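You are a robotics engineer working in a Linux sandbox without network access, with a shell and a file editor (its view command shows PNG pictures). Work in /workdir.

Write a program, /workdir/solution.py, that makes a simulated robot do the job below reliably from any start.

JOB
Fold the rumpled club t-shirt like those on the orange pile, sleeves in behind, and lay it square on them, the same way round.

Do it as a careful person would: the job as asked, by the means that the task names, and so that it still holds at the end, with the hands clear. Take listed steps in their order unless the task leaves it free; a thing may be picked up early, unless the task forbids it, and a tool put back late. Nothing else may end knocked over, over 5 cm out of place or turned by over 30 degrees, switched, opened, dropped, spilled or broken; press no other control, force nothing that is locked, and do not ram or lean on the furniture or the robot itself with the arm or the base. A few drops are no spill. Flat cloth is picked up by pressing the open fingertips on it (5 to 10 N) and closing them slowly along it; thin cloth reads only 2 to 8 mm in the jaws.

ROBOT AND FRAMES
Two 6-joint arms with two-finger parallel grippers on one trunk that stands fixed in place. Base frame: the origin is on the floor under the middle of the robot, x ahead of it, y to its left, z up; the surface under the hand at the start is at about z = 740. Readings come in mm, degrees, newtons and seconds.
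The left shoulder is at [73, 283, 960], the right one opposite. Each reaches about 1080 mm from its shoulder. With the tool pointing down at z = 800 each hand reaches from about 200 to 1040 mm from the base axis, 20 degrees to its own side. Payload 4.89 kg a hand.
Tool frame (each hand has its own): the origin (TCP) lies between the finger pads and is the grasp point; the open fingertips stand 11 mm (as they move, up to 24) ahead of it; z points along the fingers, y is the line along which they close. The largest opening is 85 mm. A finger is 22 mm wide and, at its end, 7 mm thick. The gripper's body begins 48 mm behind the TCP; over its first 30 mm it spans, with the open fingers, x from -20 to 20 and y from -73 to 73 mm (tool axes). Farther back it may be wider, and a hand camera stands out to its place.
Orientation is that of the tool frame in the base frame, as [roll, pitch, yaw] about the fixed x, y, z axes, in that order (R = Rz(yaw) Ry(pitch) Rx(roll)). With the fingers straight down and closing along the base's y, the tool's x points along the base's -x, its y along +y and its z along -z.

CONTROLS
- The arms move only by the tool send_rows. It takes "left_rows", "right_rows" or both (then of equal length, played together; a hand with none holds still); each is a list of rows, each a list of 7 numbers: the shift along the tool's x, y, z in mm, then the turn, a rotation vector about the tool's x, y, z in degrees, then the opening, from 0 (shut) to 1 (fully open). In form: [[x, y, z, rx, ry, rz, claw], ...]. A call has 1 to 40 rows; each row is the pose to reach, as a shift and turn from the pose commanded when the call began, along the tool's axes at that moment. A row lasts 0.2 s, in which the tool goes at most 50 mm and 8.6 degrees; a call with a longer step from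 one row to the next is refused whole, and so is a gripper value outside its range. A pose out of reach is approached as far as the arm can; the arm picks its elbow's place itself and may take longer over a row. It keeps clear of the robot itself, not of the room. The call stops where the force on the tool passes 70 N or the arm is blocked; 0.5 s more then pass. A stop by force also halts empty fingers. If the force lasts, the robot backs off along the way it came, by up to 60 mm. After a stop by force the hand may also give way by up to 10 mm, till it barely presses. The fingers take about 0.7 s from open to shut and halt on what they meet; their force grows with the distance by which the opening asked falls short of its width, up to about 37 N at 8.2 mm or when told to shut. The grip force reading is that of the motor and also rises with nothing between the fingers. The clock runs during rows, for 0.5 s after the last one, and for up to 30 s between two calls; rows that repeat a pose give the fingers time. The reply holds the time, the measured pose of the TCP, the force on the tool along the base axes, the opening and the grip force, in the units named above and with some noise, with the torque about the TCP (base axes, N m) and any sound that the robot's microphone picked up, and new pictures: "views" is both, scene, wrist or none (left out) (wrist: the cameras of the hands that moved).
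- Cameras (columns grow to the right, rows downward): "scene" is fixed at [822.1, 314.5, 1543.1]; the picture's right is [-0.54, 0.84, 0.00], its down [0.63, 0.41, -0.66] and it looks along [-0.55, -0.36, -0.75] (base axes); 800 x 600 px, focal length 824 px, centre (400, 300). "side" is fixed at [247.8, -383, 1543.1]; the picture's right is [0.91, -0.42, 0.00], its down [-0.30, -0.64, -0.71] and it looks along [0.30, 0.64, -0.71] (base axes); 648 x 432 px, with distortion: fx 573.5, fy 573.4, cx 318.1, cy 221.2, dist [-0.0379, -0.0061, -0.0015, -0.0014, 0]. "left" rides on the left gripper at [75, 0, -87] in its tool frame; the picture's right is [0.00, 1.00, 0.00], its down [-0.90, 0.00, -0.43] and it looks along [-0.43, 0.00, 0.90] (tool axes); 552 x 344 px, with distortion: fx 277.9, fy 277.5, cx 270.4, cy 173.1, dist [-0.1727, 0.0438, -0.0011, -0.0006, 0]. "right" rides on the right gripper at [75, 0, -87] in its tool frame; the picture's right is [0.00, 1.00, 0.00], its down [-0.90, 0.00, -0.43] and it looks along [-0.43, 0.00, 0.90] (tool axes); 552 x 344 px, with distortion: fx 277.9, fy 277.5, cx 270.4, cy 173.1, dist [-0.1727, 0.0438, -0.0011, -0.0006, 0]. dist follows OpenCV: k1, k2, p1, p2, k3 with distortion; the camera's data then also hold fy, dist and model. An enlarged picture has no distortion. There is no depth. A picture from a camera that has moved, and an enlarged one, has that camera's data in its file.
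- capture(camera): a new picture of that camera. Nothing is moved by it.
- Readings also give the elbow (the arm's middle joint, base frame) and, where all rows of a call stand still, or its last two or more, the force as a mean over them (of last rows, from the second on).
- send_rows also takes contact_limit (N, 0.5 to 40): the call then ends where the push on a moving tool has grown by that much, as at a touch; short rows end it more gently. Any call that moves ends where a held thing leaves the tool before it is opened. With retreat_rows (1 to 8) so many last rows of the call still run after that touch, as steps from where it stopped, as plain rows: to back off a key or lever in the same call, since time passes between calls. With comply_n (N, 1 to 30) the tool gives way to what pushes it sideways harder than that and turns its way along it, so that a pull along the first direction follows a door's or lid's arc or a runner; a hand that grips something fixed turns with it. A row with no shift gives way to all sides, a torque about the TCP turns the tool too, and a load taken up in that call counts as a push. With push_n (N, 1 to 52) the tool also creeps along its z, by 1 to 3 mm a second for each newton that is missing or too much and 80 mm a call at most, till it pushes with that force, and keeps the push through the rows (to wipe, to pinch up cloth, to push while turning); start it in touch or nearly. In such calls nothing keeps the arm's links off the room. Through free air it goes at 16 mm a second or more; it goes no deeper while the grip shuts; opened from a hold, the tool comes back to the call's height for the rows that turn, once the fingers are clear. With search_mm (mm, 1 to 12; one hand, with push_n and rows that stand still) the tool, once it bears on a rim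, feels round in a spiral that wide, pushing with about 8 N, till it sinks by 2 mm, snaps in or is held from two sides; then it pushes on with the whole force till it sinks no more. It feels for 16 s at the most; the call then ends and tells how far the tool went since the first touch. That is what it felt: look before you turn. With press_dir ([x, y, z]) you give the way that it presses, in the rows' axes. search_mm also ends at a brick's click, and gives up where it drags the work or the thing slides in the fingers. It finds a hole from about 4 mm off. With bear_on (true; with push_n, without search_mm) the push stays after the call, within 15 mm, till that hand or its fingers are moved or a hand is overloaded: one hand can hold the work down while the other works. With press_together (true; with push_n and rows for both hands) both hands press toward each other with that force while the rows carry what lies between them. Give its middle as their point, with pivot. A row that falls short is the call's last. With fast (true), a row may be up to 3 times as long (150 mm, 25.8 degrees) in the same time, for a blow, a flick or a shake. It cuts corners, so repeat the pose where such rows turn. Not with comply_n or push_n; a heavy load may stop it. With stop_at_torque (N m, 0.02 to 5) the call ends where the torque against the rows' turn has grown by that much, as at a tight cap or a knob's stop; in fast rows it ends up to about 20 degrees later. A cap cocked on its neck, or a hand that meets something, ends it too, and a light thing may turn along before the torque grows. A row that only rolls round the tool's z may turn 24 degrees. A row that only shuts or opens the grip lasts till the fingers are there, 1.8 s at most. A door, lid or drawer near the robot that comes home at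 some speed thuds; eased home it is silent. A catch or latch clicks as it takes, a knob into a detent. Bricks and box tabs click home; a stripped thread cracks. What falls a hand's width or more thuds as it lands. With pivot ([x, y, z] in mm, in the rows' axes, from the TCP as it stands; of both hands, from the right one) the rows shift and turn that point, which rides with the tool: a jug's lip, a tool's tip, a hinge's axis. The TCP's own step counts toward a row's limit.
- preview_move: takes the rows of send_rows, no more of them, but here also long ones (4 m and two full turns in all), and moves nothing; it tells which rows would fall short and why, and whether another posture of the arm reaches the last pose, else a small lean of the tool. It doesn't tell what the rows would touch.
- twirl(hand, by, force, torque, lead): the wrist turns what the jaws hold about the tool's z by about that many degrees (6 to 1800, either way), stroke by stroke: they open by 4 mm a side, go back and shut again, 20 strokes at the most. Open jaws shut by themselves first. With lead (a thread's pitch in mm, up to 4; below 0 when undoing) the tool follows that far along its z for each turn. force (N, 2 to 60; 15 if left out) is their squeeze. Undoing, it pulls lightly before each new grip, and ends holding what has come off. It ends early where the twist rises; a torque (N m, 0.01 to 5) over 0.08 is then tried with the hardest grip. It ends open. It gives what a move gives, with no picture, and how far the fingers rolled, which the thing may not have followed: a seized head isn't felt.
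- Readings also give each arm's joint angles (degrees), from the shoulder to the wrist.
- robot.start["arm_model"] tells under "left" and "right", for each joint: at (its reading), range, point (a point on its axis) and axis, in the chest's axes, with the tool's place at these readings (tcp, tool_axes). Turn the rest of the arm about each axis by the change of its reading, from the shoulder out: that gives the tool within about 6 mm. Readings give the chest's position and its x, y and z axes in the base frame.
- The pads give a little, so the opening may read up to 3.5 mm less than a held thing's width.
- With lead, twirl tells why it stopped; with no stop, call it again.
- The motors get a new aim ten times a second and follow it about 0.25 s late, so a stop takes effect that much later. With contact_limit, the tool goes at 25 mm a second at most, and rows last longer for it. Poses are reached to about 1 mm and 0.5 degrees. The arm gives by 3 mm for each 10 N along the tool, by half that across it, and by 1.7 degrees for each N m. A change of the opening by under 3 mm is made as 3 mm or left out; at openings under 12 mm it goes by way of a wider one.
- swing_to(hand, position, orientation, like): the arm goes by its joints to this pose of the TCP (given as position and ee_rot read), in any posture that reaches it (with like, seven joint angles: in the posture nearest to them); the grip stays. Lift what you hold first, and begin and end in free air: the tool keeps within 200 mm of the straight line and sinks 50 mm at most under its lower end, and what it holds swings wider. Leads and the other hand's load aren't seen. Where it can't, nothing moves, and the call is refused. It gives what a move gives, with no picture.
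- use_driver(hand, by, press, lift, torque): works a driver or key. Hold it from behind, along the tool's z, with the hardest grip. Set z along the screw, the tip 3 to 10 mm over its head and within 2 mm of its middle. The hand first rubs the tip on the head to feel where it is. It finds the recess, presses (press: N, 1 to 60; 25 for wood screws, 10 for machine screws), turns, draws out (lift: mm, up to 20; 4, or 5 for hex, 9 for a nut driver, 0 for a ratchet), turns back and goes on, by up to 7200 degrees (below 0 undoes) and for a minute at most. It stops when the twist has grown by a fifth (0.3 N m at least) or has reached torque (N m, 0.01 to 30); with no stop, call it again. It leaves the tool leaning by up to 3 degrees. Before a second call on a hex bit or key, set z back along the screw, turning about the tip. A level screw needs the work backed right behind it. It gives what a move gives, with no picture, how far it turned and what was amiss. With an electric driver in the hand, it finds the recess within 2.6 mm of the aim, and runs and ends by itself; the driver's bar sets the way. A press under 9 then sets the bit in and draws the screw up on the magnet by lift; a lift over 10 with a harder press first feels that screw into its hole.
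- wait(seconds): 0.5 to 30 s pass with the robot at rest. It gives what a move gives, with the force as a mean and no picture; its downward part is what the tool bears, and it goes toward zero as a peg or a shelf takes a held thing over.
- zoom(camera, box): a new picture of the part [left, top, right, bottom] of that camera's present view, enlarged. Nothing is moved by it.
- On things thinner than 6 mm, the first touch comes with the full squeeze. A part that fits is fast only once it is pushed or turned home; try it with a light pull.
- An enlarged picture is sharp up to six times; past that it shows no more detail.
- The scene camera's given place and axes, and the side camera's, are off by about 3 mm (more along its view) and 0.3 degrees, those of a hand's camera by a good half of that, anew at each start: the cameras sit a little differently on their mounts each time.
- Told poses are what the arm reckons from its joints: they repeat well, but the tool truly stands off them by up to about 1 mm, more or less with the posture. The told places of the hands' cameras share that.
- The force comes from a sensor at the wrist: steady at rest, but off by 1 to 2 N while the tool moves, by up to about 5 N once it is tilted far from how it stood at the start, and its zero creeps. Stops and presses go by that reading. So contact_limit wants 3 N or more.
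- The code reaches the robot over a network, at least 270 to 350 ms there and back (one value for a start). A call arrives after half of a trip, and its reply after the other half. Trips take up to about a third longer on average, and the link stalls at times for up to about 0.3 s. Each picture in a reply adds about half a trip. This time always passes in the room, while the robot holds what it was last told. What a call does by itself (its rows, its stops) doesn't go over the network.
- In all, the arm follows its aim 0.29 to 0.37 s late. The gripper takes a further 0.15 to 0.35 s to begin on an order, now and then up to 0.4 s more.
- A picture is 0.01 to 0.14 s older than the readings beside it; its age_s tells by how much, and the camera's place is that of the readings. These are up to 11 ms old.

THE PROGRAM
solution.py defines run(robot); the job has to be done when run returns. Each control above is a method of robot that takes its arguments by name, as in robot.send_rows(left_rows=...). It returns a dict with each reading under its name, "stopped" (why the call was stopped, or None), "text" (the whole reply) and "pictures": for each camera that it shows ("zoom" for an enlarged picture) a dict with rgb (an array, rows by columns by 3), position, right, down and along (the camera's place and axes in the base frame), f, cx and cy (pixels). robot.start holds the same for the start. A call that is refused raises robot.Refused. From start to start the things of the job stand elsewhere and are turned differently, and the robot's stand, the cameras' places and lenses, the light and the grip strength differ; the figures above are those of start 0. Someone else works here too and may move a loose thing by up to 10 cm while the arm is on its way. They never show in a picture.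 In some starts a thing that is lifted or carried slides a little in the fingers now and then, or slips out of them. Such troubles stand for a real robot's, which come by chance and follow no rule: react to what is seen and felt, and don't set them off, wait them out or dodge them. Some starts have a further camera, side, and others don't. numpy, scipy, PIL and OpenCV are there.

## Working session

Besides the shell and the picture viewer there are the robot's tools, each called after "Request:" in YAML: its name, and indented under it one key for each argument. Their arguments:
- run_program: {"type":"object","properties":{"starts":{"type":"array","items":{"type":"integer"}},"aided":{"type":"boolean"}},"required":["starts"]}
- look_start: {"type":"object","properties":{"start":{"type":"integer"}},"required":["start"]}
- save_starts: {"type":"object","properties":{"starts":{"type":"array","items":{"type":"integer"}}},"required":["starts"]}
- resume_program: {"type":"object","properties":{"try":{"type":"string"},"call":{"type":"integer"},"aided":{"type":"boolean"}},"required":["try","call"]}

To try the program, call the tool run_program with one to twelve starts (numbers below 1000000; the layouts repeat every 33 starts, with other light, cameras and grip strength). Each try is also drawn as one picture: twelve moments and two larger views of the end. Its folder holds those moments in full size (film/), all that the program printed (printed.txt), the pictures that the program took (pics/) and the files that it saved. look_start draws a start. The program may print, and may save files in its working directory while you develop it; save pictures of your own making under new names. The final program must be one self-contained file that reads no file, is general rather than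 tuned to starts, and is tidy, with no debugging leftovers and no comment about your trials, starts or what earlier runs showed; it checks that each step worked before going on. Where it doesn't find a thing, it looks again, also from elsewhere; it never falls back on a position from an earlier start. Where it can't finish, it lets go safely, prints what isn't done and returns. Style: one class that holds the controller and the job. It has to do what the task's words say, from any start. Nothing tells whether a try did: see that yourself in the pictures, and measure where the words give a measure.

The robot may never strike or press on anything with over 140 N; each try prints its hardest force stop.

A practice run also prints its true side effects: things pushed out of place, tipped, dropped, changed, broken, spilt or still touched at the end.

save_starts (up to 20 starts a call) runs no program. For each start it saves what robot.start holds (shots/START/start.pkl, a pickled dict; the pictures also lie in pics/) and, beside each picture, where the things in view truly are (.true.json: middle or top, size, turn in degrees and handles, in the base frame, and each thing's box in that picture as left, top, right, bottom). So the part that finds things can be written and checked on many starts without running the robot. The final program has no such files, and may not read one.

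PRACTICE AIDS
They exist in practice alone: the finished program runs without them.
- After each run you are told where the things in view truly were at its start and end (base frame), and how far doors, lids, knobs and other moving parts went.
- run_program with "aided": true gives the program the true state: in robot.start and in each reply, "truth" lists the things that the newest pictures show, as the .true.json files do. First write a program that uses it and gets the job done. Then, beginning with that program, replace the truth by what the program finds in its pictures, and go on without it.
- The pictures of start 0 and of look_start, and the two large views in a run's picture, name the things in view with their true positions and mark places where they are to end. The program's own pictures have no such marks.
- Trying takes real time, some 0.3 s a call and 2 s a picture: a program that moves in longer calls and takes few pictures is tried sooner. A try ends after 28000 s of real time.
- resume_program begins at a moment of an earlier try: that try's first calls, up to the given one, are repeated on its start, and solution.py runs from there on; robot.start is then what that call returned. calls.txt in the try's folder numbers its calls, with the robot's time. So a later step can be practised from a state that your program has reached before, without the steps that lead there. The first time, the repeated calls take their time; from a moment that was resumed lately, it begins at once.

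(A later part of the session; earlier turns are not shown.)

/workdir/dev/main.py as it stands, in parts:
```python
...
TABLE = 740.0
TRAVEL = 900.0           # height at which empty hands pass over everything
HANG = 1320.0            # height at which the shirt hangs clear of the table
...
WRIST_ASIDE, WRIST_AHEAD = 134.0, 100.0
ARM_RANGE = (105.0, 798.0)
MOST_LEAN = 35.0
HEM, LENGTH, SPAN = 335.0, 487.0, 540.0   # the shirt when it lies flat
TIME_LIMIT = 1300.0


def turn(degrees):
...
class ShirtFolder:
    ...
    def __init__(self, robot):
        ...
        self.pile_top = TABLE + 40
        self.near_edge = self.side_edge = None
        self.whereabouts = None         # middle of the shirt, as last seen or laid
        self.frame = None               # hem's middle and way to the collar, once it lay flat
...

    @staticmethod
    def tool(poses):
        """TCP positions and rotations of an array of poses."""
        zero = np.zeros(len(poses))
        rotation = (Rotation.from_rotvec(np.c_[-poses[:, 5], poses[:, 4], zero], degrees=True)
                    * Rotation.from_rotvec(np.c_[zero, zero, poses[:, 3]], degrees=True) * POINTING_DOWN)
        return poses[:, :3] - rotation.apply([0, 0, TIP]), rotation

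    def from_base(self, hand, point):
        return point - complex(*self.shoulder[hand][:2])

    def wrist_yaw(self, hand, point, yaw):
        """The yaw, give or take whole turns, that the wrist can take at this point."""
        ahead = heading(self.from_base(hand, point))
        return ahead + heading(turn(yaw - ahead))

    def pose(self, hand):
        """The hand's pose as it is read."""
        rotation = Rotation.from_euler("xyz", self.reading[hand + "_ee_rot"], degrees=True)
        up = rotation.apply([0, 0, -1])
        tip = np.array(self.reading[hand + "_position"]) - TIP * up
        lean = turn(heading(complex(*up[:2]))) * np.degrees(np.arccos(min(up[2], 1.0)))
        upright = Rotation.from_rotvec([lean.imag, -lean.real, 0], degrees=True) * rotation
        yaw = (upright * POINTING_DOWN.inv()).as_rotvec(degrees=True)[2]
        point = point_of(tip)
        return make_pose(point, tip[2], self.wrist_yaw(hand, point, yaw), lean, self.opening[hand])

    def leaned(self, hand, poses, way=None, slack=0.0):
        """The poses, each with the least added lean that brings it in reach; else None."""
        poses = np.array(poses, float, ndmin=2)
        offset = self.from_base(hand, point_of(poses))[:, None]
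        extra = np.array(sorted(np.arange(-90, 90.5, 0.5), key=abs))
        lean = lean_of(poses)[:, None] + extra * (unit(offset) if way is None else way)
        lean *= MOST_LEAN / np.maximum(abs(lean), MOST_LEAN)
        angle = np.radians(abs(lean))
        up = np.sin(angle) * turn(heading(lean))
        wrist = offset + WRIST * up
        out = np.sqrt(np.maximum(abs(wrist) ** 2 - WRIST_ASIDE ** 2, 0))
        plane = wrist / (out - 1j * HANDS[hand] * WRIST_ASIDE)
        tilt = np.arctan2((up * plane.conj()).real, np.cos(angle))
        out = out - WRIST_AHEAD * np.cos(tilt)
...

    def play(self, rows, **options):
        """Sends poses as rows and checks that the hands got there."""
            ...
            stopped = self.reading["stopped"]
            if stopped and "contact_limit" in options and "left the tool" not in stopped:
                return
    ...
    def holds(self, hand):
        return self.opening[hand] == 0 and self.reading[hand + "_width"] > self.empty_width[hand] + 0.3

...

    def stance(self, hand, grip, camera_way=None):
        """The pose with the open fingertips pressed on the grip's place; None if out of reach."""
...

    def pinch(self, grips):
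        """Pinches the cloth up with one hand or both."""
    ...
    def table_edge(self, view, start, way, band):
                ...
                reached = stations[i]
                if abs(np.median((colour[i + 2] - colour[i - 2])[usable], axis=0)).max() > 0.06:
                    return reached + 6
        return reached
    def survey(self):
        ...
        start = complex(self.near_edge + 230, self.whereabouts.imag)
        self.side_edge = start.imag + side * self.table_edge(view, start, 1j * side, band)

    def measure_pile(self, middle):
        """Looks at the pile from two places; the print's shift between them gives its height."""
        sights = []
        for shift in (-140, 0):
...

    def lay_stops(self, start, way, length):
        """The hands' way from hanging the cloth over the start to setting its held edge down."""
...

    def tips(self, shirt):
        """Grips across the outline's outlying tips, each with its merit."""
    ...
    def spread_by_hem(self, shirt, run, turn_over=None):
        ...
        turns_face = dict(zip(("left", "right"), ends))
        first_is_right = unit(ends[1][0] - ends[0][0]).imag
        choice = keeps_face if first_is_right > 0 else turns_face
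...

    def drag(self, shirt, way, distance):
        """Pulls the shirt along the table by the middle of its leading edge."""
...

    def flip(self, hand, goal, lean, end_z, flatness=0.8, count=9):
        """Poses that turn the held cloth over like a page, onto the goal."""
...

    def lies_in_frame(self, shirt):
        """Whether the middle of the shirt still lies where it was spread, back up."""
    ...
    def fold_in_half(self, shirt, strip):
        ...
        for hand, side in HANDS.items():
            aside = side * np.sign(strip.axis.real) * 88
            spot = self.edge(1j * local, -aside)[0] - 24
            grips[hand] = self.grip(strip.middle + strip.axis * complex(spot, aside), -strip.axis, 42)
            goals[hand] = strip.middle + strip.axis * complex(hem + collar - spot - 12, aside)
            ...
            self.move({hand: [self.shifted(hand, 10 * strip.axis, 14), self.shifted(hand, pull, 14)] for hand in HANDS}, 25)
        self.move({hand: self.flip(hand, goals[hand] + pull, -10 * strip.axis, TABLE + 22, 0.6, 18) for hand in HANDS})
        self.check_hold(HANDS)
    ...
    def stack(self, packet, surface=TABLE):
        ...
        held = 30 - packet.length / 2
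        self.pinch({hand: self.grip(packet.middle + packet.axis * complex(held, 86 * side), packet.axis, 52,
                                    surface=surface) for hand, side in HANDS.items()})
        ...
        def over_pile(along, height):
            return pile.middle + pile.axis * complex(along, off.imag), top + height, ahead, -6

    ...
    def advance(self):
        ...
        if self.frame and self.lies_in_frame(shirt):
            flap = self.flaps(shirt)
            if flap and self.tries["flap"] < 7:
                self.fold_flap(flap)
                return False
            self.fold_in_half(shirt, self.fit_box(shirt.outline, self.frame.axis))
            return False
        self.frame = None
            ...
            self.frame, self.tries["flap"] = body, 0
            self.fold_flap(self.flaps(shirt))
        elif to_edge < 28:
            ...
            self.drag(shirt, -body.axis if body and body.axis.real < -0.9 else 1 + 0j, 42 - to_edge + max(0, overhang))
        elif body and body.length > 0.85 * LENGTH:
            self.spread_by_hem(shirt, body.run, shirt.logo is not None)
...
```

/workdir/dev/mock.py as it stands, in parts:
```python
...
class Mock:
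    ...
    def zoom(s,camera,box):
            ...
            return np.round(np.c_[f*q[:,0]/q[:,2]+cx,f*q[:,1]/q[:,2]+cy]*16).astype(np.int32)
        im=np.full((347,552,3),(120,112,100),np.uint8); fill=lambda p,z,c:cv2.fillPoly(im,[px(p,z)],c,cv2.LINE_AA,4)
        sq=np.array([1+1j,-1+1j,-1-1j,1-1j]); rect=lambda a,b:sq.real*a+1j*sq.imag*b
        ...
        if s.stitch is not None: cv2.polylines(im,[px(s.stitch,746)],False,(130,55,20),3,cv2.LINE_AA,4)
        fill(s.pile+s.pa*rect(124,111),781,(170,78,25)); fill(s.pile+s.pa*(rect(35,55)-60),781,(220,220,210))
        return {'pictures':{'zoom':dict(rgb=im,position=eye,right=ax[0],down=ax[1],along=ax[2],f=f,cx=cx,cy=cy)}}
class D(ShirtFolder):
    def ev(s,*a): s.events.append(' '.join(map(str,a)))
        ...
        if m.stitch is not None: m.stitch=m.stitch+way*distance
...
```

View /workdir/pics/a.png

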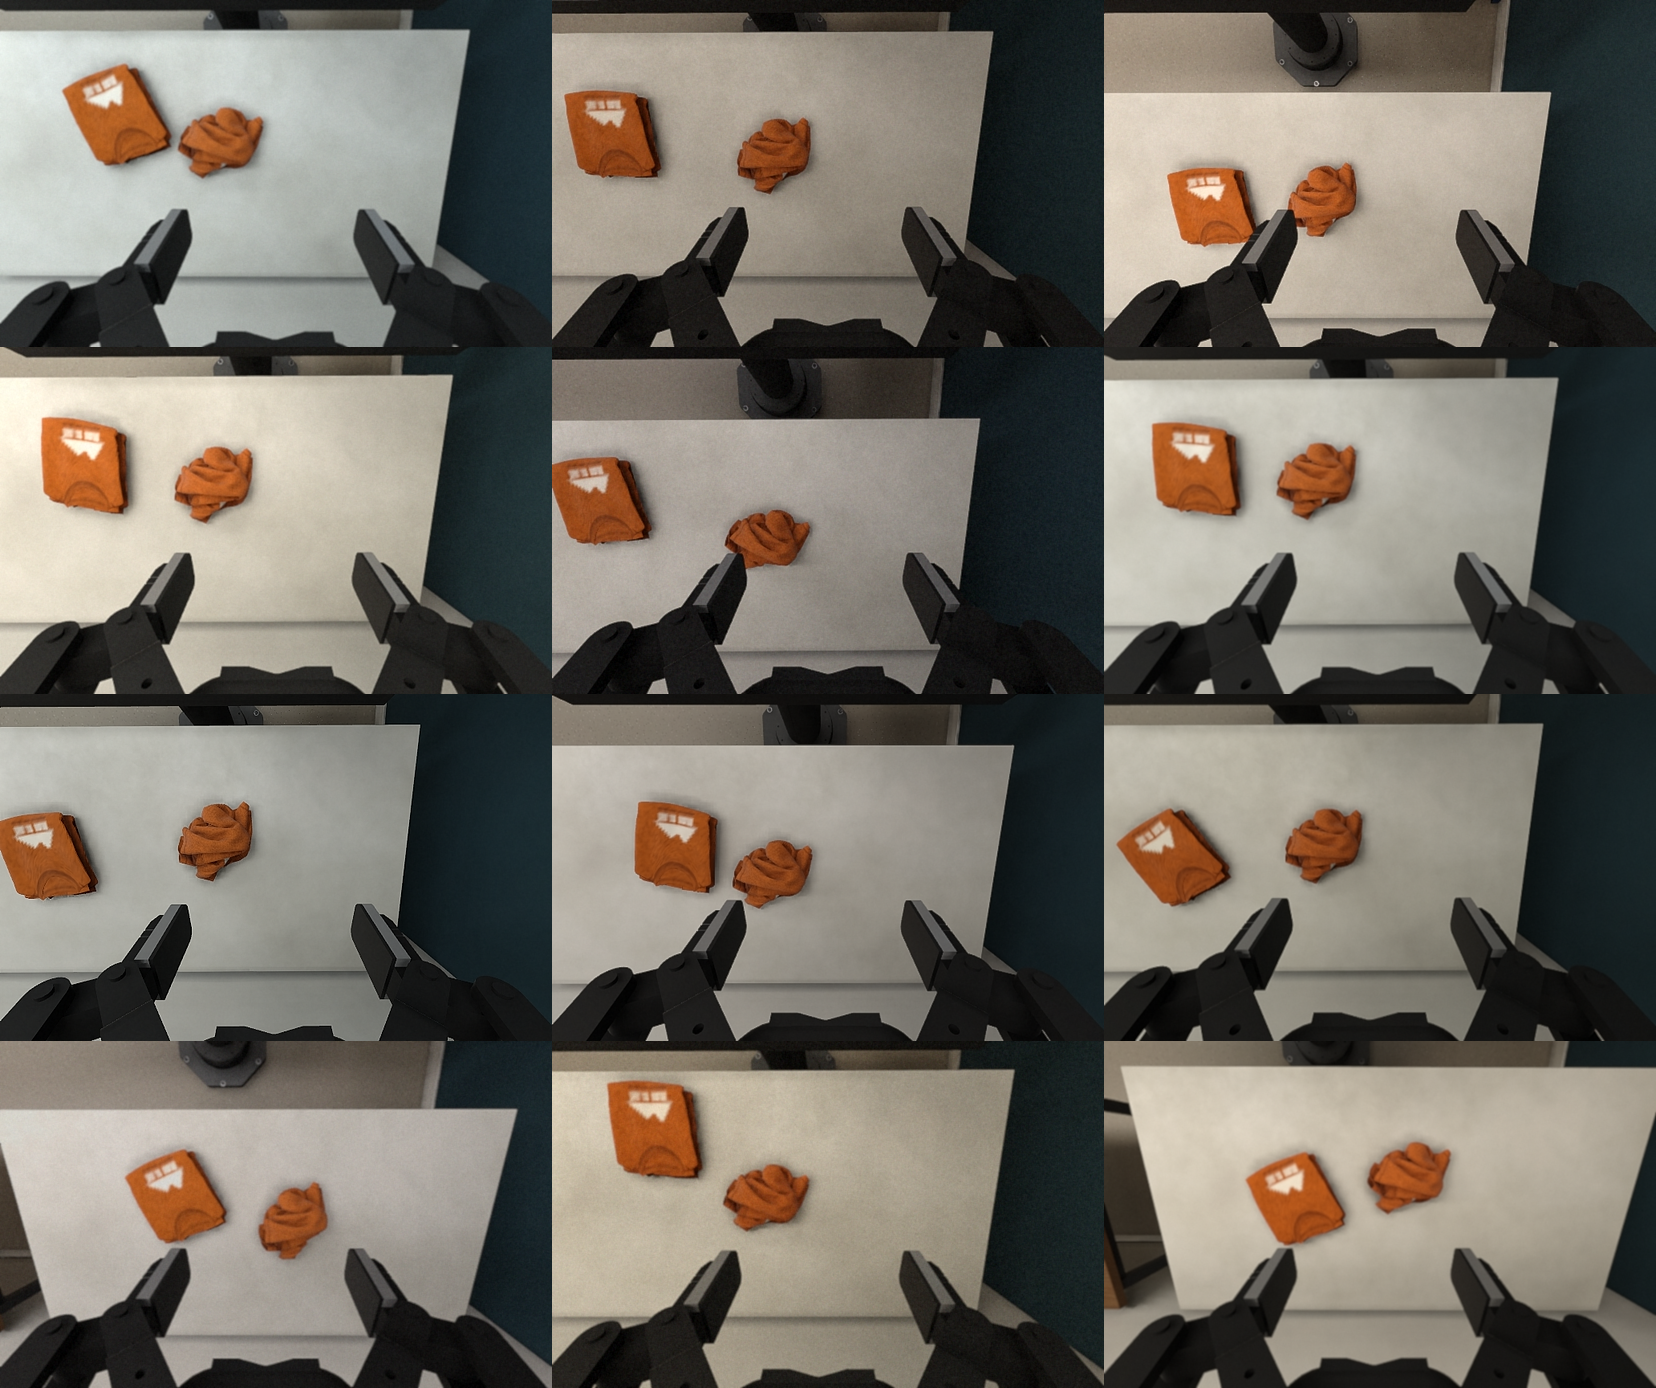

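```bash
cd /workdir/dev; cp main.py main_v1.py; python3 - <<'EOF'
s=open('main.py').read()
def between(a,b,new):
    global s
    i=s.index(a); j=s.index(b,i); s=s[:i]+new+s[j:]
def rep(a,b):
    global s
    assert s.count(a)==1,(a,s.count(a)); s=s.replace(a,b)
rep("TRAVEL = 900.0 ","TRAVEL = 870.0 ")
rep('''ARM_RANGE = (105.0, 798.0)
''','''UPPER_ARM, FOREARM = 425.0, 392.0
ARM_RANGE = (105.0, 798.0)
ARM_GAP = 30.0           # kept between the two arms
''')
rep("        self.near_edge = self.side_edge = None\n","        self.near_edge, self.side_edge, self.wall = None, None, np.inf\n")
between("    def leaned(","    def play(",'''    def wrist(self, hand, point, z, lean):
        """The heading of the arm's plane, and the forearm's end in that plane as out + i up."""
        angle = np.radians(abs(lean))
        up = np.sin(angle) * turn(heading(lean))
        flange = self.from_base(hand, point) + WRIST * up
        out = np.sqrt(np.maximum(abs(flange) ** 2 - WRIST_ASIDE ** 2, 0))
        plane = flange / (out - 1j * HANDS[hand] * WRIST_ASIDE)
        tilt = np.arctan2((up * plane.conj()).real, np.cos(angle))
        height = z - self.shoulder[hand][2] + WRIST * np.cos(angle)
        return plane, out + 1j * height - WRIST_AHEAD * np.exp(-1j * tilt)

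    def leaned(self, hand, poses, way=None, slack=0.0):
        """The poses, each with the least added lean that brings it in reach; else None."""
        poses = np.array(poses, float, ndmin=2)
        point = point_of(poses)[:, None]
        extra = np.array(sorted(np.arange(-90, 90.5, 0.5), key=abs))
        lean = lean_of(poses)[:, None] + extra * (unit(self.from_base(hand, point)) if way is None else way)
        lean *= MOST_LEAN / np.maximum(abs(lean), MOST_LEAN)
        wrist = self.wrist(hand, point, poses[:, 2:3], lean)[1]
        foremost = point.real + np.maximum(50, 70 + WRIST * np.radians(lean.real)).clip(50)
        miss = np.max([ARM_RANGE[0] - wrist.real, 170 - abs(wrist), abs(wrist) - ARM_RANGE[1],
                       foremost - self.wall], axis=0).clip(0)
        if miss.min(axis=1).max() > slack:
            return None
        lean = lean[np.arange(len(poses)), miss.argmin(axis=1)]
        poses[:, 4], poses[:, 5] = lean.real, lean.imag
        return poses

    def links(self, hand, poses):
        """Points along the arm's links for each pose, from the shoulder to the fingertips."""
        plane, wrist = self.wrist(hand, point_of(poses), poses[:, 2], lean_of(poses))
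        bend = (UPPER_ARM ** 2 + abs(wrist) ** 2 - FOREARM ** 2) / (2 * UPPER_ARM * abs(wrist))
        elbow = UPPER_ARM * unit(wrist) * np.exp(1j * np.arccos(bend.clip(-1, 1)))
        joints = []
        for joint, aside in ((0 * elbow, WRIST_ASIDE), (elbow, WRIST_ASIDE), (elbow, 7), (wrist, 7), (wrist, WRIST_ASIDE)):
            flat = plane * (joint.real - 1j * HANDS[hand] * aside)
            joints.append(self.shoulder[hand] + np.c_[flat.real, flat.imag, joint.imag])
        joints += [poses[:, :3] - self.tool(poses)[1].apply([0, 0, WRIST]), poses[:, :3]]
        return np.concatenate([np.linspace(a, b, 9, axis=1) for a, b in zip(joints, joints[1:])], axis=1)

    def gaps(self, poses):
        """The room left between the two arms at each pair of poses."""
        left, right = (self.links(hand, poses[hand]) for hand in HANDS)
        radii = np.repeat([58, 58, 42, 42, 42, 42], 9)
        return (np.linalg.norm(left[:, :, None] - right[:, None], axis=3) - radii[:, None] - radii).min(axis=(1, 2))

    def reaches(self, paths, gap=-np.inf):
        """Whether the hands reach all poses of their paths, with that much room between the arms."""
        poses = {hand: self.leaned(hand, path) for hand, path in paths.items()}
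        return all(p is not None for p in poses.values()) and (len(poses) < 2 or self.gaps(poses).min() >= gap)

    def splayed(self, poses):
        """The two hands' poses, leaned apart wherever the arms would come too near."""
        best, room = {hand: poses[hand].copy() for hand in HANDS}, self.gaps(poses)
        for angle in range(2, 32, 2):
            if room.min() >= ARM_GAP:
                break
            trial = {hand: self.leaned(hand, poses[hand] + make_pose(0j, 0, 0, 1j * side * angle), slack=np.inf)
                     for hand, side in HANDS.items()}
            gaps = self.gaps(trial)
            better = (room < ARM_GAP) & (gaps > room)
            room[better] = gaps[better]
            for hand in HANDS:
                best[hand][better] = trial[hand][better]
        if room.min() < 0:
            raise RuntimeError("the arms would meet")
        return best

    def rows_along(self, paths, step, swing):
        """One pose a row for each hand, along straight legs through the paths' poses."""
        last = {hand: self.pose(hand) for hand in paths}
        rows = {hand: [last[hand]] for hand in paths}
        for goals in zip(*paths.values()):
            legs = {hand: self.leaned(hand, np.linspace(last[hand], goal, 41)[1:], slack=10)
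                    for hand, goal in zip(paths, goals)}
            if any(leg is None for leg in legs.values()):
                raise RuntimeError("a hand cannot reach its goal")
            last = dict(zip(paths, goals))
            cost = np.full(40, 1e-6)
            for hand, leg in (self.splayed(legs) if len(legs) == 2 else legs).items():
                legs[hand] = np.vstack([rows[hand][-1], leg])
                position, rotation = self.tool(legs[hand])
                cost = np.max([cost, np.linalg.norm(np.diff(position, axis=0), axis=1) / step,
                               np.degrees((rotation[:-1].inv() * rotation[1:]).magnitude()) / swing], axis=0)
            spent = np.r_[0, np.cumsum(cost)]
            marks = np.linspace(0, spent[-1], int(np.ceil(spent[-1])) + 1)[1:]
            for hand, leg in legs.items():
                rows[hand].extend(np.transpose([np.interp(marks, spent, column) for column in leg.T]))
        return {hand: np.array(poses[1:]) for hand, poses in rows.items()}

''')
rep("np.maximum(50, 70 + WRIST * np.radians(lean.real)).clip(50)","np.maximum(50, 70 + WRIST * np.radians(lean.real))")
rep('''if stopped and "contact_limit" in options and "left the tool" not in stopped:''','''if stopped and "as much as was asked" in stopped:''')
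rep("self.reading[hand + \"_width\"] > self.empty_width[hand] + 0.3","0.3 < self.reading[hand + \"_width\"] - self.empty_width[hand] < 20")
between("    def stance(","    def pinch(",'''    def hand_fits(self, pose):
        """Whether fingers, knuckles and camera keep clear of the pile and the wall."""
        position, rotation = self.tool(pose[None])
        finger = pose[6] / 2
        parts = position + rotation[0].apply([[x * wide + ahead, y * across, z] for x in (-1, 1) for y in (-1, 1)
                                              for wide, ahead, across, z in ((11, 0, finger + 8, 18), (14, 0, finger + 24, -20),
                                                                             (20, 0, 73, -48), (20, 80, 25, -65))])
        low = (point_of(parts[parts[:, 2] < self.pile_top + 12]) - self.pile.middle) / self.pile.axis
        on_pile = (abs(low.real) < self.pile.length / 2 + 20) & (abs(low.imag) < self.pile.width / 2 + 20)
        return parts[:, 0].max() < self.wall - 10 and (pose[2] > self.pile_top - 5 or not on_pile.any())

    def stance(self, hand, grip, camera_way=None):
        """The pose with the open fingertips pressed on the grip's place; None if there is none."""
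        if camera_way is None:
            camera_way = -1 + 0.6j * HANDS[hand]
        ahead = heading(self.from_base(hand, grip.spot))
        yaws = [self.wrist_yaw(hand, grip.spot, heading(grip.sweep) + quarter) for quarter in (90, -90)]
        yaw = min((y for y in yaws if abs(y - ahead) < 155), key=lambda y: (turn(y) / camera_way).real)
        pose = make_pose(grip.spot - grip.sweep * grip.width / 2, grip.surface, yaw, grip.lean, grip.width)
        poses = self.leaned(hand, [pose, pose + make_pose(grip.sweep * grip.width / 2, 25, 0)], 1j * grip.sweep)
        if poses is None:
            return None
        pose[4:6] = max(poses[:, 4:6], key=np.linalg.norm)
        rotation = self.tool(pose[None])[1][0]
        finger = 57.15 * np.sqrt(1 - (grip.width / 114.3 - 0.092) ** 2) - 32.4 - TIP
        tips = rotation.apply([[x, y * (grip.width / 2 + 7), finger] for x in (-11, 11) for y in (-1, 1)])
        pose[2] -= tips[:, 2].min() + 1
        return pose if self.hand_fits(pose) else None

    def stances(self, grips):
        """A stance for each hand, with the cameras turned apart; None if the hands cannot take them."""
        middle = np.mean([grip.spot for grip in grips.values()])
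        apart = len(grips) == 2 and abs(grips["left"].spot - middle) < 160
        stances = {hand: self.stance(hand, grip, grip.spot - middle if apart else None)
                   for hand, grip in grips.items()}
        if any(stance is None for stance in stances.values()):
            return None
        return stances if self.reaches({hand: [stance] for hand, stance in stances.items()}, ARM_GAP - 5) else None

''')
rep(".max() > 0.06:\n                    return reached + 6",".max() > 0.2:\n                    return reached + 6")
rep('''        self.side_edge = start.imag + side * self.table_edge(view, start, 1j * side, band)
''','''        self.side_edge = start.imag + side * self.table_edge(view, start, 1j * side, band)
        start = complex(self.near_edge + 420, start.imag)
        self.move({self.lead: [self.viewpoint(self.lead, start, 1240)]})
        self.wall = start.real + self.table_edge(self.chart(self.lead, start, TABLE, half=800), start, 1, band)
''')
between("    def lay_stops(","    def tips(",'''    @staticmethod
    def lay_stops(start, way, length, run):
        """The hands' way from hanging the cloth over the start to setting its held edge down."""
        return [(start - 85 * way, TABLE + length + 50, way, 10), (start + 10 * way, TABLE + run - 35, way, 10),
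                (start + (run - 35) * way, TABLE + 30, way, 10), (start + run * way, TABLE + 12, way, 10)]

    def lay_plan(self, length, half, yaws, sideways=False):
        """Start, way and run of the roomiest lay that both hands reach; None if there is none."""
        if sideways:
            way = -1j * HANDS[self.lead]
            plans = [(self.place() + 170 + (150 - run) * way, way, run) for run in range(460, 200, -40)]
        else:
            rooms = [(40, 0), (30, 0)] + [(22, back) for back in range(0, 200, 10)]
            plans = [(self.place(half, margin, back), 1 + 0j, length) for margin, back in rooms]
        for start, way, run in plans:
            stops = [(start, HANG, way, 0)] + self.lay_stops(start, way, length, run)
            if self.reaches(self.abreast(stops, half, yaws), ARM_GAP):
                return start, way, run
        return None

    def hang_and_lay(self, length, widest, yaws=None, shake=False, rock=False, sideways=False):
        """Lifts what both hands hold, pulls it taut, and lays it out along the table."""
        middle, way, half, held_yaws = self.held_pair()
        lift = self.abreast([(middle, TABLE + 110, way, 0)], half, held_yaws)
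        yaws = yaws or held_yaws
        plan = self.lay_plan(length, half, yaws, sideways)
        if plan is None:
            raise RuntimeError("there is no place in reach to lay the shirt out")
        hanging = [(plan[0], HANG - 40, plan[1], 0)]
        up = self.abreast(hanging, half, yaws)
        self.move({hand: [self.drawn_in(hand, *lift[hand])] + up[hand] for hand in HANDS})
        self.check_hold(HANDS)
        self.move(self.abreast(hanging, max(half, widest / 2), yaws), contact_limit=3.5)
        half = self.held_pair()[2] - 3
        start, way, run = self.lay_plan(length, half, yaws, sideways) or plan
        if shake:
            self.move(self.abreast([(start, HANG - drop, way, 0) for drop in (145, 0) * 3], half, yaws), 148, fast=True)
        if rock:
            self.rock(start, length, half, yaws)
        self.move(self.abreast(self.lay_stops(start, way, length, run), half, yaws))
        self.check_hold(HANDS)
        self.whereabouts = start + way * run / 2
        self.let_go(dict.fromkeys(HANDS, way))

    def rock(self, start, length, half, yaws):
        """Lays the hanging shirt's shoulders down the other way first, so that the sleeves fall open."""
        for ahead in range(260, 100, -20):
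            collar = complex(start.real + ahead, self.place(SPAN / 2 - 20, 10).imag)
            stops = [(collar + 85, TABLE + length + 50), (collar - 10, TABLE + length - 35),
                     (collar - 280, TABLE + length - 300), (collar - 280, TABLE + length - 300),
                     (collar - 60, TABLE + length - 20)] + 4 * [(start, HANG - 40)]
            paths = self.abreast([(middle, z, 1 + 0j, 0) for middle, z in stops], half, yaws)
            if self.reaches(paths):
                self.move(paths)
                return

''')
between("        first_is_right = unit(","    def drag(",'''        plans = [(keeps_face, False), (turns_face, False)]
        if unit(ends[1][0] - ends[0][0]).imag < 0:
            plans.reverse()
        if turn_over is not None:
            wanted, other = (turns_face, keeps_face) if turn_over else (keeps_face, turns_face)
            plans = [(wanted, False), (other, True)]
        for corners, sideways in plans:
            grips = {hand: self.corner_grip(hand, *corner) for hand, corner in corners.items()}
            if (unit(grips["left"].spot - grips["right"].spot).imag > -0.4 and self.stances(grips)
                    and self.lay_plan(LENGTH - 20, HEM / 2 - 15, {"left": -90, "right": 90}, sideways)):
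                self.pinch(grips)
                self.hang_and_lay(LENGTH - 20, HEM, shake=self.tries["hem"] > 2, rock=ROCK and not sideways,
                                  sideways=sideways)
                return True
        return False

    def corner_grip(self, hand, corner, along, inward):
        """A grip on a corner of the hem, swept from whichever side the hand can take it."""
        options = [self.grip(corner + 17 * along + 22 * inward, inward),
                   self.grip(corner + 22 * (along + inward), unit(along + inward)),
                   self.grip(corner + 22 * along + 17 * inward, along)]
        return next((grip for grip in options if self.stance(hand, grip) is not None), options[0])

''')
between("    def flip(","    def lies_in_frame(",'''    @staticmethod
    def flip(start, goal, lean, end_z, flatness=0.8, count=9):
        """Poses that turn the held cloth over like a page, onto the goal."""
        end = make_pose(goal, end_z, start[3], lean)
        angles = np.linspace(0, np.pi, count + 1)[1:]
        poses = start + np.outer((1 - np.cos(angles)) / 2, end - start)
        poses[:, 2] += flatness * abs(goal - point_of(start)) / 2 * np.sin(angles)
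        poses[:, 4:6] = np.linspace(start[4:6], end[4:6], count + 1)[1:]
        poses[:, 6] = 0
        return list(poses)

    def flap(self, shirt):
        """Grips on the hem and the sleeve of a side that still lies beyond its fold."""
        frame = self.frame
        local = (shirt.outline - frame.origin) / frame.axis
        parts = ((np.arange(28, 70, 5.0), 0, self.pile.width / 2 - HEM_TAPER),
                 (np.arange(345, 400, 5.0), 370, self.pile.width / 2 - SHOULDER_TAPER))
        for side in sorted((1, -1), key=lambda s: (1j * s * frame.axis).imag * HANDS[self.lead]):
            grips = []
            for stations, liked, fold in parts:
                out = self.edge(local if side > 0 else local.conj(), stations)
                best = (out - 0.3 * abs(stations - liked)).argmax()
                for aside in np.arange(out[best] - 20, fold + 12, -8):
                    grip = self.grip(frame.origin + frame.axis * complex(stations[best], side * aside),
                                     -1j * side * frame.axis, 36)
                    grip.goal = grip.spot + 2 * (aside - fold) * grip.sweep
                    if self.stance(self.lead, grip) is not None:
                        grips.append(grip)
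                        break
            if grips:
                return grips
        return []

    def fold_flap(self, flap):
        """Folds one side, with its sleeve, onto the shirt's back; with one hand if two cannot."""
        self.tries["flap"] += 1

        def flips(grips, starts, lean):
            return {hand: self.flip(starts[hand], grip.goal, lean * grip.sweep, TABLE + 11)
                    for hand, grip in grips.items()}

        both = dict(zip((self.lead, self.aid), flap))
        stances = self.stances(both) if len(both) == 2 and not ONE_HAND else None
        leans = [lean for lean in (30, 20, 10) if stances and self.reaches(flips(both, stances, lean), ARM_GAP)]
        for grips in [both] if leans else [{self.lead: grip} for grip in flap]:
            self.pinch(grips)
            self.move(flips(grips, {hand: self.pose(hand) for hand in grips}, max(leans, default=30)))
            self.let_go({hand: grip.sweep for hand, grip in grips.items()}, 26)

''')
rep("aside = side * np.sign(strip.axis.real) * 88\n            spot = self.edge(1j * local, -aside)[0] - 24","aside = side * np.sign(strip.axis.real) * 77\n            spot = self.edge(1j * local, -aside)[0] - 33")
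rep("complex(spot, aside), -strip.axis, 42)","complex(spot, aside), -strip.axis, 50)")
rep("self.move({hand: self.flip(hand, goals[hand] + pull, -10 * strip.axis, TABLE + 22, 0.6, 18) for hand in HANDS})",
    "self.move({hand: self.flip(self.pose(hand), goals[hand] + pull, -10 * strip.axis, TABLE + 22, 0.6, 18)\n                   for hand in HANDS})")
rep("complex(held, 86 * side)","complex(held, (packet.width / 2 - 19) * side)")
rep("pile.axis * complex(along, off.imag)","pile.axis * complex(along - 7, off.imag)")
rep("flap = self.flaps(shirt)","flap = self.flap(shirt)")
rep("self.fold_flap(self.flaps(shirt))","self.fold_flap(self.flap(shirt))")
between("        elif body and body.length > 0.85 * LENGTH:","        return False\n\n    def check_stack",'''        else:
            spread = body and body.length > 0.85 * LENGTH
            hem = body.run if spread else self.stitched_edge(shirt)
            if hem is None or not self.spread_by_hem(shirt, hem, shirt.logo is not None if spread else None):
                self.toss(shirt)
''')
rep("TIME_LIMIT = 1300.0\n","TIME_LIMIT = 1300.0\nROCK, ONE_HAND, HEM_TAPER, SHOULDER_TAPER = True, False, 2, 17\n")
open('main.py','w').write(s)
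s=open('mock.py').read()
s=s.replace("NEAR={","NEAR={2:360,")
s=s.replace("shake=False,sideways=False):\n        super().hang_and_lay(length,widest,yaws,shake,sideways)","**k):\n        super().hang_and_lay(length,widest,yaws,**k)")
s=s.replace("def pinch(s,g): super().pinch(g); s.g=g","def pinch(s,g): super().pinch(g); s.g=getattr(s,'g',[])+list(g.items())")
s=s.replace("        super().fold_flap(flap); m","        s.g=[]; super().fold_flap(flap); m").replace("for g in s.g.values():","for _,g in s.g:").replace("clip(-107,107)","clip(-98,98)").replace("for h in s.g))","for h,_ in s.g))")
s=s.replace("(120,112,100),np.uint8","(100,92,80),np.uint8").replace("'side',round","'wall',round(d.wall),'side',round").replace("rect(124,111)","rect(115,102)")
s=s.replace("    def recover(s,t):","    def splayed(s,p):\n        r=super().splayed(p); s.mg=min(getattr(s,'mg',999),s.gaps(r).min()); return r\n    def recover(s,t):").replace("'lean',round","'gap',round(d.mg),'lean',round")
open('mock.py','w').write(s)
EOF
(python3 mock.py 0 1 2 3 4 5 6 7 8 9 > m1.txt 2>&1 &  python3 mock.py 10 11 12 13 14 15 16 17 18 19 > m2.txt 2>&1; wait); cat m1.txt m2.txt | grep -v "^The shirt lies"
```

```text
Traceback (most recent call last):
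  File "/workdir/dev/main.py", line 685, in hang_and_lay
    self.move(self.abreast(hanging, max(half, widest / 2), yaws), contact_limit=3.5)
    ~~~~~~~~~^^^^^^^^^^^^^^^^^^^^^^^^^^^^^^^^^^^^^^^^^^^^^^^^^^^^^^^^^^^^^^^^^^^^^^^
  File "/workdir/dev/main.py", line 223, in move
    self.play(self.rows_along(paths, step, 22.0 if options.get("fast") else 7.8), **options)
    ~~~~~~~~~^^^^^^^^^^^^^^^^^^^^^^^^^^^^^^^^^^^^^^^^^^^^^^^^^^^^^^^^^^^^^^^^^^^^^^^^^^^^^^^
  File "/workdir/dev/main.py", line 216, in play
    raise RuntimeError(stopped)
RuntimeError: touch
0 near 226 210 wall 931 side 659 656 top 781 place (300+134j) t 71 awake 27 zooms 32 gap 89 lean 14 ['TROUBLE touch', 'TROUBLE touch']
Traceback (most recent call last):
  File "/workdir/dev/main.py", line 685, in hang_and_lay
    self.move(self.abreast(hanging, max(half, widest / 2), yaws), contact_limit=3.5)
    ~~~~~~~~~^^^^^^^^^^^^^^^^^^^^^^^^^^^^^^^^^^^^^^^^^^^^^^^^^^^^^^^^^^^^^^^^^^^^^^^
  File "/workdir/dev/main.py", line 223, in move
    self.play(self.rows_along(paths, step, 22.0 if options.get("fast") else 7.8), **options)
    ~~~~~~~~~^^^^^^^^^^^^^^^^^^^^^^^^^^^^^^^^^^^^^^^^^^^^^^^^^^^^^^^^^^^^^^^^^^^^^^^^^^^^^^^
  File "/workdir/dev/main.py", line 216, in play
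    raise RuntimeError(stopped)
RuntimeError: touch
1 near 225 210 wall 933 side 654 650 top 780 place (300+60j) t 72 awake 27 zooms 32 gap 97 lean 14 ['TROUBLE touch', 'TROUBLE touch']
Traceback (most recent call last):
  File "/workdir/dev/main.py", line 685, in hang_and_lay
    self.move(self.abreast(hanging, max(half, widest / 2), yaws), contact_limit=3.5)
    ~~~~~~~~~^^^^^^^^^^^^^^^^^^^^^^^^^^^^^^^^^^^^^^^^^^^^^^^^^^^^^^^^^^^^^^^^^^^^^^^
  File "/workdir/dev/main.py", line 223, in move
    self.play(self.rows_along(paths, step, 22.0 if options.get("fast") else 7.8), **options)
    ~~~~~~~~~^^^^^^^^^^^^^^^^^^^^^^^^^^^^^^^^^^^^^^^^^^^^^^^^^^^^^^^^^^^^^^^^^^^^^^^^^^^^^^^
  File "/workdir/dev/main.py", line 216, in play
    raise RuntimeError(stopped)
RuntimeError: touch
2 near 357 360 wall 1080 side 807 804 top 782 place (392+233j) t 75 awake 28 zooms 32 gap 97 lean 14 ['TROUBLE touch', 'TROUBLE touch']
Traceback (most recent call last):
  File "/workdir/dev/main.py", line 685, in hang_and_lay
    self.move(self.abreast(hanging, max(half, widest / 2), yaws), contact_limit=3.5)
    ~~~~~~~~~^^^^^^^^^^^^^^^^^^^^^^^^^^^^^^^^^^^^^^^^^^^^^^^^^^^^^^^^^^^^^^^^^^^^^^^
  File "/workdir/dev/main.py", line 223, in move
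    self.play(self.rows_along(paths, step, 22.0 if options.get("fast") else 7.8), **options)
    ~~~~~~~~~^^^^^^^^^^^^^^^^^^^^^^^^^^^^^^^^^^^^^^^^^^^^^^^^^^^^^^^^^^^^^^^^^^^^^^^^^^^^^^^
  File "/workdir/dev/main.py", line 216, in play
    raise RuntimeError(stopped)
RuntimeError: touch
3 near 225 210 wall 933 side 550 548 top 781 place (300+60j) t 73 awake 27 zooms 32 gap 79 lean 14 ['TROUBLE touch', 'TROUBLE touch']
Traceback (most recent call last):
  File "/workdir/dev/main.py", line 685, in hang_and_lay
    self.move(self.abreast(hanging, max(half, widest / 2), yaws), contact_limit=3.5)
    ~~~~~~~~~^^^^^^^^^^^^^^^^^^^^^^^^^^^^^^^^^^^^^^^^^^^^^^^^^^^^^^^^^^^^^^^^^^^^^^^
  File "/workdir/dev/main.py", line 223, in move
    self.play(self.rows_along(paths, step, 22.0 if options.get("fast") else 7.8), **options)
    ~~~~~~~~~^^^^^^^^^^^^^^^^^^^^^^^^^^^^^^^^^^^^^^^^^^^^^^^^^^^^^^^^^^^^^^^^^^^^^^^^^^^^^^^
  File "/workdir/dev/main.py", line 216, in play
    raise RuntimeError(stopped)
RuntimeError: touch
4 near 306 310 wall 1032 side 653 650 top 782 place (341+60j) t 73 awake 28 zooms 32 gap 90 lean 14 ['TROUBLE touch', 'TROUBLE touch']
Traceback (most recent call last):
  File "/workdir/dev/main.py", line 685, in hang_and_lay
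    self.move(self.abreast(hanging, max(half, widest / 2), yaws), contact_limit=3.5)
    ~~~~~~~~~^^^^^^^^^^^^^^^^^^^^^^^^^^^^^^^^^^^^^^^^^^^^^^^^^^^^^^^^^^^^^^^^^^^^^^^
  File "/workdir/dev/main.py", line 223, in move
    self.play(self.rows_along(paths, step, 22.0 if options.get("fast") else 7.8), **options)
    ~~~~~~~~~^^^^^^^^^^^^^^^^^^^^^^^^^^^^^^^^^^^^^^^^^^^^^^^^^^^^^^^^^^^^^^^^^^^^^^^^^^^^^^^
  File "/workdir/dev/main.py", line 216, in play
    raise RuntimeError(stopped)
RuntimeError: touch
5 near 225 210 wall 933 side 603 600 top 781 place (300+60j) t 72 awake 27 zooms 32 gap 87 lean 14 ['TROUBLE touch', 'TROUBLE touch']
Traceback (most recent call last):
  File "/workdir/dev/main.py", line 685, in hang_and_lay
    self.move(self.abreast(hanging, max(half, widest / 2), yaws), contact_limit=3.5)
    ~~~~~~~~~^^^^^^^^^^^^^^^^^^^^^^^^^^^^^^^^^^^^^^^^^^^^^^^^^^^^^^^^^^^^^^^^^^^^^^^
  File "/workdir/dev/main.py", line 223, in move
    self.play(self.rows_along(paths, step, 22.0 if options.get("fast") else 7.8), **options)
    ~~~~~~~~~^^^^^^^^^^^^^^^^^^^^^^^^^^^^^^^^^^^^^^^^^^^^^^^^^^^^^^^^^^^^^^^^^^^^^^^^^^^^^^^
  File "/workdir/dev/main.py", line 216, in play
    raise RuntimeError(stopped)
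RuntimeError: touch
6 near 227 210 wall 932 side 652 648 top 781 place (300+60j) t 73 awake 27 zooms 32 gap 96 lean 14 ['TROUBLE touch', 'TROUBLE touch']
Traceback (most recent call last):
  File "/workdir/dev/main.py", line 685, in hang_and_lay
    self.move(self.abreast(hanging, max(half, widest / 2), yaws), contact_limit=3.5)
    ~~~~~~~~~^^^^^^^^^^^^^^^^^^^^^^^^^^^^^^^^^^^^^^^^^^^^^^^^^^^^^^^^^^^^^^^^^^^^^^^
  File "/workdir/dev/main.py", line 223, in move
    self.play(self.rows_along(paths, step, 22.0 if options.get("fast") else 7.8), **options)
    ~~~~~~~~~^^^^^^^^^^^^^^^^^^^^^^^^^^^^^^^^^^^^^^^^^^^^^^^^^^^^^^^^^^^^^^^^^^^^^^^^^^^^^^^
  File "/workdir/dev/main.py", line 216, in play
    raise RuntimeError(stopped)
RuntimeError: touch
7 near 226 210 wall 931 side 652 648 top 780 place (300+60j) t 73 awake 27 zooms 32 gap 88 lean 14 ['TROUBLE touch', 'TROUBLE touch']
Traceback (most recent call last):
  File "/workdir/dev/main.py", line 685, in hang_and_lay
    self.move(self.abreast(hanging, max(half, widest / 2), yaws), contact_limit=3.5)
    ~~~~~~~~~^^^^^^^^^^^^^^^^^^^^^^^^^^^^^^^^^^^^^^^^^^^^^^^^^^^^^^^^^^^^^^^^^^^^^^^
  File "/workdir/dev/main.py", line 223, in move
    self.play(self.rows_along(paths, step, 22.0 if options.get("fast") else 7.8), **options)
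    ~~~~~~~~~^^^^^^^^^^^^^^^^^^^^^^^^^^^^^^^^^^^^^^^^^^^^^^^^^^^^^^^^^^^^^^^^^^^^^^^^^^^^^^^
  File "/workdir/dev/main.py", line 216, in play
    raise RuntimeError(stopped)
RuntimeError: touch
8 near 258 260 wall 984 side 600 598 top 781 place (300+117j) t 73 awake 28 zooms 32 gap 77 lean 14 ['TROUBLE touch', 'TROUBLE touch']
Traceback (most recent call last):
  File "/workdir/dev/main.py", line 685, in hang_and_lay
    self.move(self.abreast(hanging, max(half, widest / 2), yaws), contact_limit=3.5)
    ~~~~~~~~~^^^^^^^^^^^^^^^^^^^^^^^^^^^^^^^^^^^^^^^^^^^^^^^^^^^^^^^^^^^^^^^^^^^^^^^
  File "/workdir/dev/main.py", line 223, in move
    self.play(self.rows_along(paths, step, 22.0 if options.get("fast") else 7.8), **options)
    ~~~~~~~~~^^^^^^^^^^^^^^^^^^^^^^^^^^^^^^^^^^^^^^^^^^^^^^^^^^^^^^^^^^^^^^^^^^^^^^^^^^^^^^^
  File "/workdir/dev/main.py", line 216, in play
    raise RuntimeError(stopped)
RuntimeError: touch
9 near 224 210 wall 932 side 750 748 top 781 place (300+130j) t 73 awake 27 zooms 32 gap 97 lean 14 ['TROUBLE touch', 'TROUBLE touch']
Traceback (most recent call last):
  File "/workdir/dev/main.py", line 685, in hang_and_lay
    self.move(self.abreast(hanging, max(half, widest / 2), yaws), contact_limit=3.5)
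    ~~~~~~~~~^^^^^^^^^^^^^^^^^^^^^^^^^^^^^^^^^^^^^^^^^^^^^^^^^^^^^^^^^^^^^^^^^^^^^^^
  File "/workdir/dev/main.py", line 223, in move
    self.play(self.rows_along(paths, step, 22.0 if options.get("fast") else 7.8), **options)
    ~~~~~~~~~^^^^^^^^^^^^^^^^^^^^^^^^^^^^^^^^^^^^^^^^^^^^^^^^^^^^^^^^^^^^^^^^^^^^^^^^^^^^^^^
  File "/workdir/dev/main.py", line 216, in play
    raise RuntimeError(stopped)
RuntimeError: touch
10 near 226 210 wall 934 side 850 848 top 781 place (300+198j) t 75 awake 28 zooms 32 gap 35 lean 28 ['TROUBLE touch', 'TROUBLE touch']
Traceback (most recent call last):
  File "/workdir/dev/main.py", line 685, in hang_and_lay
    self.move(self.abreast(hanging, max(half, widest / 2), yaws), contact_limit=3.5)
    ~~~~~~~~~^^^^^^^^^^^^^^^^^^^^^^^^^^^^^^^^^^^^^^^^^^^^^^^^^^^^^^^^^^^^^^^^^^^^^^^
  File "/workdir/dev/main.py", line 223, in move
    self.play(self.rows_along(paths, step, 22.0 if options.get("fast") else 7.8), **options)
    ~~~~~~~~~^^^^^^^^^^^^^^^^^^^^^^^^^^^^^^^^^^^^^^^^^^^^^^^^^^^^^^^^^^^^^^^^^^^^^^^^^^^^^^^
  File "/workdir/dev/main.py", line 216, in play
    raise RuntimeError(stopped)
RuntimeError: touch
11 near 257 260 wall 983 side 606 602 top 782 place (300+60j) t 73 awake 28 zooms 32 gap 81 lean 14 ['TROUBLE touch', 'TROUBLE touch']
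Traceback (most recent call last):
  File "/workdir/dev/main.py", line 685, in hang_and_lay
    self.move(self.abreast(hanging, max(half, widest / 2), yaws), contact_limit=3.5)
    ~~~~~~~~~^^^^^^^^^^^^^^^^^^^^^^^^^^^^^^^^^^^^^^^^^^^^^^^^^^^^^^^^^^^^^^^^^^^^^^^
  File "/workdir/dev/main.py", line 223, in move
    self.play(self.rows_along(paths, step, 22.0 if options.get("fast") else 7.8), **options)
    ~~~~~~~~~^^^^^^^^^^^^^^^^^^^^^^^^^^^^^^^^^^^^^^^^^^^^^^^^^^^^^^^^^^^^^^^^^^^^^^^^^^^^^^^
  File "/workdir/dev/main.py", line 216, in play
    raise RuntimeError(stopped)
RuntimeError: touch
12 near 224 210 wall 932 side 656 652 top 781 place (300+111j) t 68 awake 27 zooms 31 gap 90 lean 14 ['TROUBLE touch', 'TROUBLE touch']
Traceback (most recent call last):
  File "/workdir/dev/main.py", line 685, in hang_and_lay
    self.move(self.abreast(hanging, max(half, widest / 2), yaws), contact_limit=3.5)
    ~~~~~~~~~^^^^^^^^^^^^^^^^^^^^^^^^^^^^^^^^^^^^^^^^^^^^^^^^^^^^^^^^^^^^^^^^^^^^^^^
  File "/workdir/dev/main.py", line 223, in move
    self.play(self.rows_along(paths, step, 22.0 if options.get("fast") else 7.8), **options)
    ~~~~~~~~~^^^^^^^^^^^^^^^^^^^^^^^^^^^^^^^^^^^^^^^^^^^^^^^^^^^^^^^^^^^^^^^^^^^^^^^^^^^^^^^
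  File "/workdir/dev/main.py", line 216, in play
    raise RuntimeError(stopped)
RuntimeError: touch
13 near 224 210 wall 932 side 651 648 top 781 place (300+150j) t 73 awake 27 zooms 32 gap 93 lean 14 ['TROUBLE touch', 'TROUBLE touch']
Traceback (most recent call last):
  File "/workdir/dev/main.py", line 685, in hang_and_lay
    self.move(self.abreast(hanging, max(half, widest / 2), yaws), contact_limit=3.5)
    ~~~~~~~~~^^^^^^^^^^^^^^^^^^^^^^^^^^^^^^^^^^^^^^^^^^^^^^^^^^^^^^^^^^^^^^^^^^^^^^^
  File "/workdir/dev/main.py", line 223, in move
    self.play(self.rows_along(paths, step, 22.0 if options.get("fast") else 7.8), **options)
    ~~~~~~~~~^^^^^^^^^^^^^^^^^^^^^^^^^^^^^^^^^^^^^^^^^^^^^^^^^^^^^^^^^^^^^^^^^^^^^^^^^^^^^^^
  File "/workdir/dev/main.py", line 216, in play
    raise RuntimeError(stopped)
RuntimeError: touch
14 near 226 210 wall 934 side 750 748 top 780 place (300+60j) t 73 awake 28 zooms 32 gap 90 lean 14 ['TROUBLE touch', 'TROUBLE touch']
Traceback (most recent call last):
  File "/workdir/dev/main.py", line 685, in hang_and_lay
    self.move(self.abreast(hanging, max(half, widest / 2), yaws), contact_limit=3.5)
    ~~~~~~~~~^^^^^^^^^^^^^^^^^^^^^^^^^^^^^^^^^^^^^^^^^^^^^^^^^^^^^^^^^^^^^^^^^^^^^^^
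  File "/workdir/dev/main.py", line 223, in move
    self.play(self.rows_along(paths, step, 22.0 if options.get("fast") else 7.8), **options)
    ~~~~~~~~~^^^^^^^^^^^^^^^^^^^^^^^^^^^^^^^^^^^^^^^^^^^^^^^^^^^^^^^^^^^^^^^^^^^^^^^^^^^^^^^
  File "/workdir/dev/main.py", line 216, in play
    raise RuntimeError(stopped)
RuntimeError: touch
15 near 458 460 wall 1184 side 897 896 top 781 place (493+366j) t 74 awake 27 zooms 34 gap 90 lean 18 ['TROUBLE touch', 'TROUBLE touch']
Traceback (most recent call last):
  File "/workdir/dev/main.py", line 685, in hang_and_lay
    self.move(self.abreast(hanging, max(half, widest / 2), yaws), contact_limit=3.5)
    ~~~~~~~~~^^^^^^^^^^^^^^^^^^^^^^^^^^^^^^^^^^^^^^^^^^^^^^^^^^^^^^^^^^^^^^^^^^^^^^^
  File "/workdir/dev/main.py", line 223, in move
    self.play(self.rows_along(paths, step, 22.0 if options.get("fast") else 7.8), **options)
    ~~~~~~~~~^^^^^^^^^^^^^^^^^^^^^^^^^^^^^^^^^^^^^^^^^^^^^^^^^^^^^^^^^^^^^^^^^^^^^^^^^^^^^^^
  File "/workdir/dev/main.py", line 216, in play
    raise RuntimeError(stopped)
RuntimeError: touch
16 near 224 210 wall 932 side 654 650 top 782 place (300+125j) t 73 awake 27 zooms 32 gap 86 lean 14 ['TROUBLE touch', 'TROUBLE touch']
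Traceback (most recent call last):
  File "/workdir/dev/main.py", line 685, in hang_and_lay
    self.move(self.abreast(hanging, max(half, widest / 2), yaws), contact_limit=3.5)
    ~~~~~~~~~^^^^^^^^^^^^^^^^^^^^^^^^^^^^^^^^^^^^^^^^^^^^^^^^^^^^^^^^^^^^^^^^^^^^^^^
  File "/workdir/dev/main.py", line 223, in move
    self.play(self.rows_along(paths, step, 22.0 if options.get("fast") else 7.8), **options)
    ~~~~~~~~~^^^^^^^^^^^^^^^^^^^^^^^^^^^^^^^^^^^^^^^^^^^^^^^^^^^^^^^^^^^^^^^^^^^^^^^^^^^^^^^
  File "/workdir/dev/main.py", line 216, in play
    raise RuntimeError(stopped)
RuntimeError: touch
17 near 306 310 wall 1032 side 757 756 top 780 place (341+140j) t 73 awake 28 zooms 32 gap 97 lean 14 ['TROUBLE touch', 'TROUBLE touch']
Traceback (most recent call last):
  File "/workdir/dev/main.py", line 685, in hang_and_lay
    self.move(self.abreast(hanging, max(half, widest / 2), yaws), contact_limit=3.5)
    ~~~~~~~~~^^^^^^^^^^^^^^^^^^^^^^^^^^^^^^^^^^^^^^^^^^^^^^^^^^^^^^^^^^^^^^^^^^^^^^^
  File "/workdir/dev/main.py", line 223, in move
    self.play(self.rows_along(paths, step, 22.0 if options.get("fast") else 7.8), **options)
    ~~~~~~~~~^^^^^^^^^^^^^^^^^^^^^^^^^^^^^^^^^^^^^^^^^^^^^^^^^^^^^^^^^^^^^^^^^^^^^^^^^^^^^^^
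  File "/workdir/dev/main.py", line 216, in play
    raise RuntimeError(stopped)
RuntimeError: touch
18 near 359 360 wall 1082 side 998 996 top 780 place (394+402j) t 73 awake 27 zooms 34 gap 89 lean 22 ['TROUBLE touch', 'TROUBLE touch']
Traceback (most recent call last):
  File "/workdir/dev/main.py", line 685, in hang_and_lay
    self.move(self.abreast(hanging, max(half, widest / 2), yaws), contact_limit=3.5)
    ~~~~~~~~~^^^^^^^^^^^^^^^^^^^^^^^^^^^^^^^^^^^^^^^^^^^^^^^^^^^^^^^^^^^^^^^^^^^^^^^
  File "/workdir/dev/main.py", line 223, in move
    self.play(self.rows_along(paths, step, 22.0 if options.get("fast") else 7.8), **options)
    ~~~~~~~~~^^^^^^^^^^^^^^^^^^^^^^^^^^^^^^^^^^^^^^^^^^^^^^^^^^^^^^^^^^^^^^^^^^^^^^^^^^^^^^^
  File "/workdir/dev/main.py", line 216, in play
    raise RuntimeError(stopped)
RuntimeError: touch
19 near 255 260 wall 984 side 598 596 top 782 place (300+101j) t 73 awake 28 zooms 32 gap 90 lean 14 ['TROUBLE touch', 'TROUBLE touch']
```

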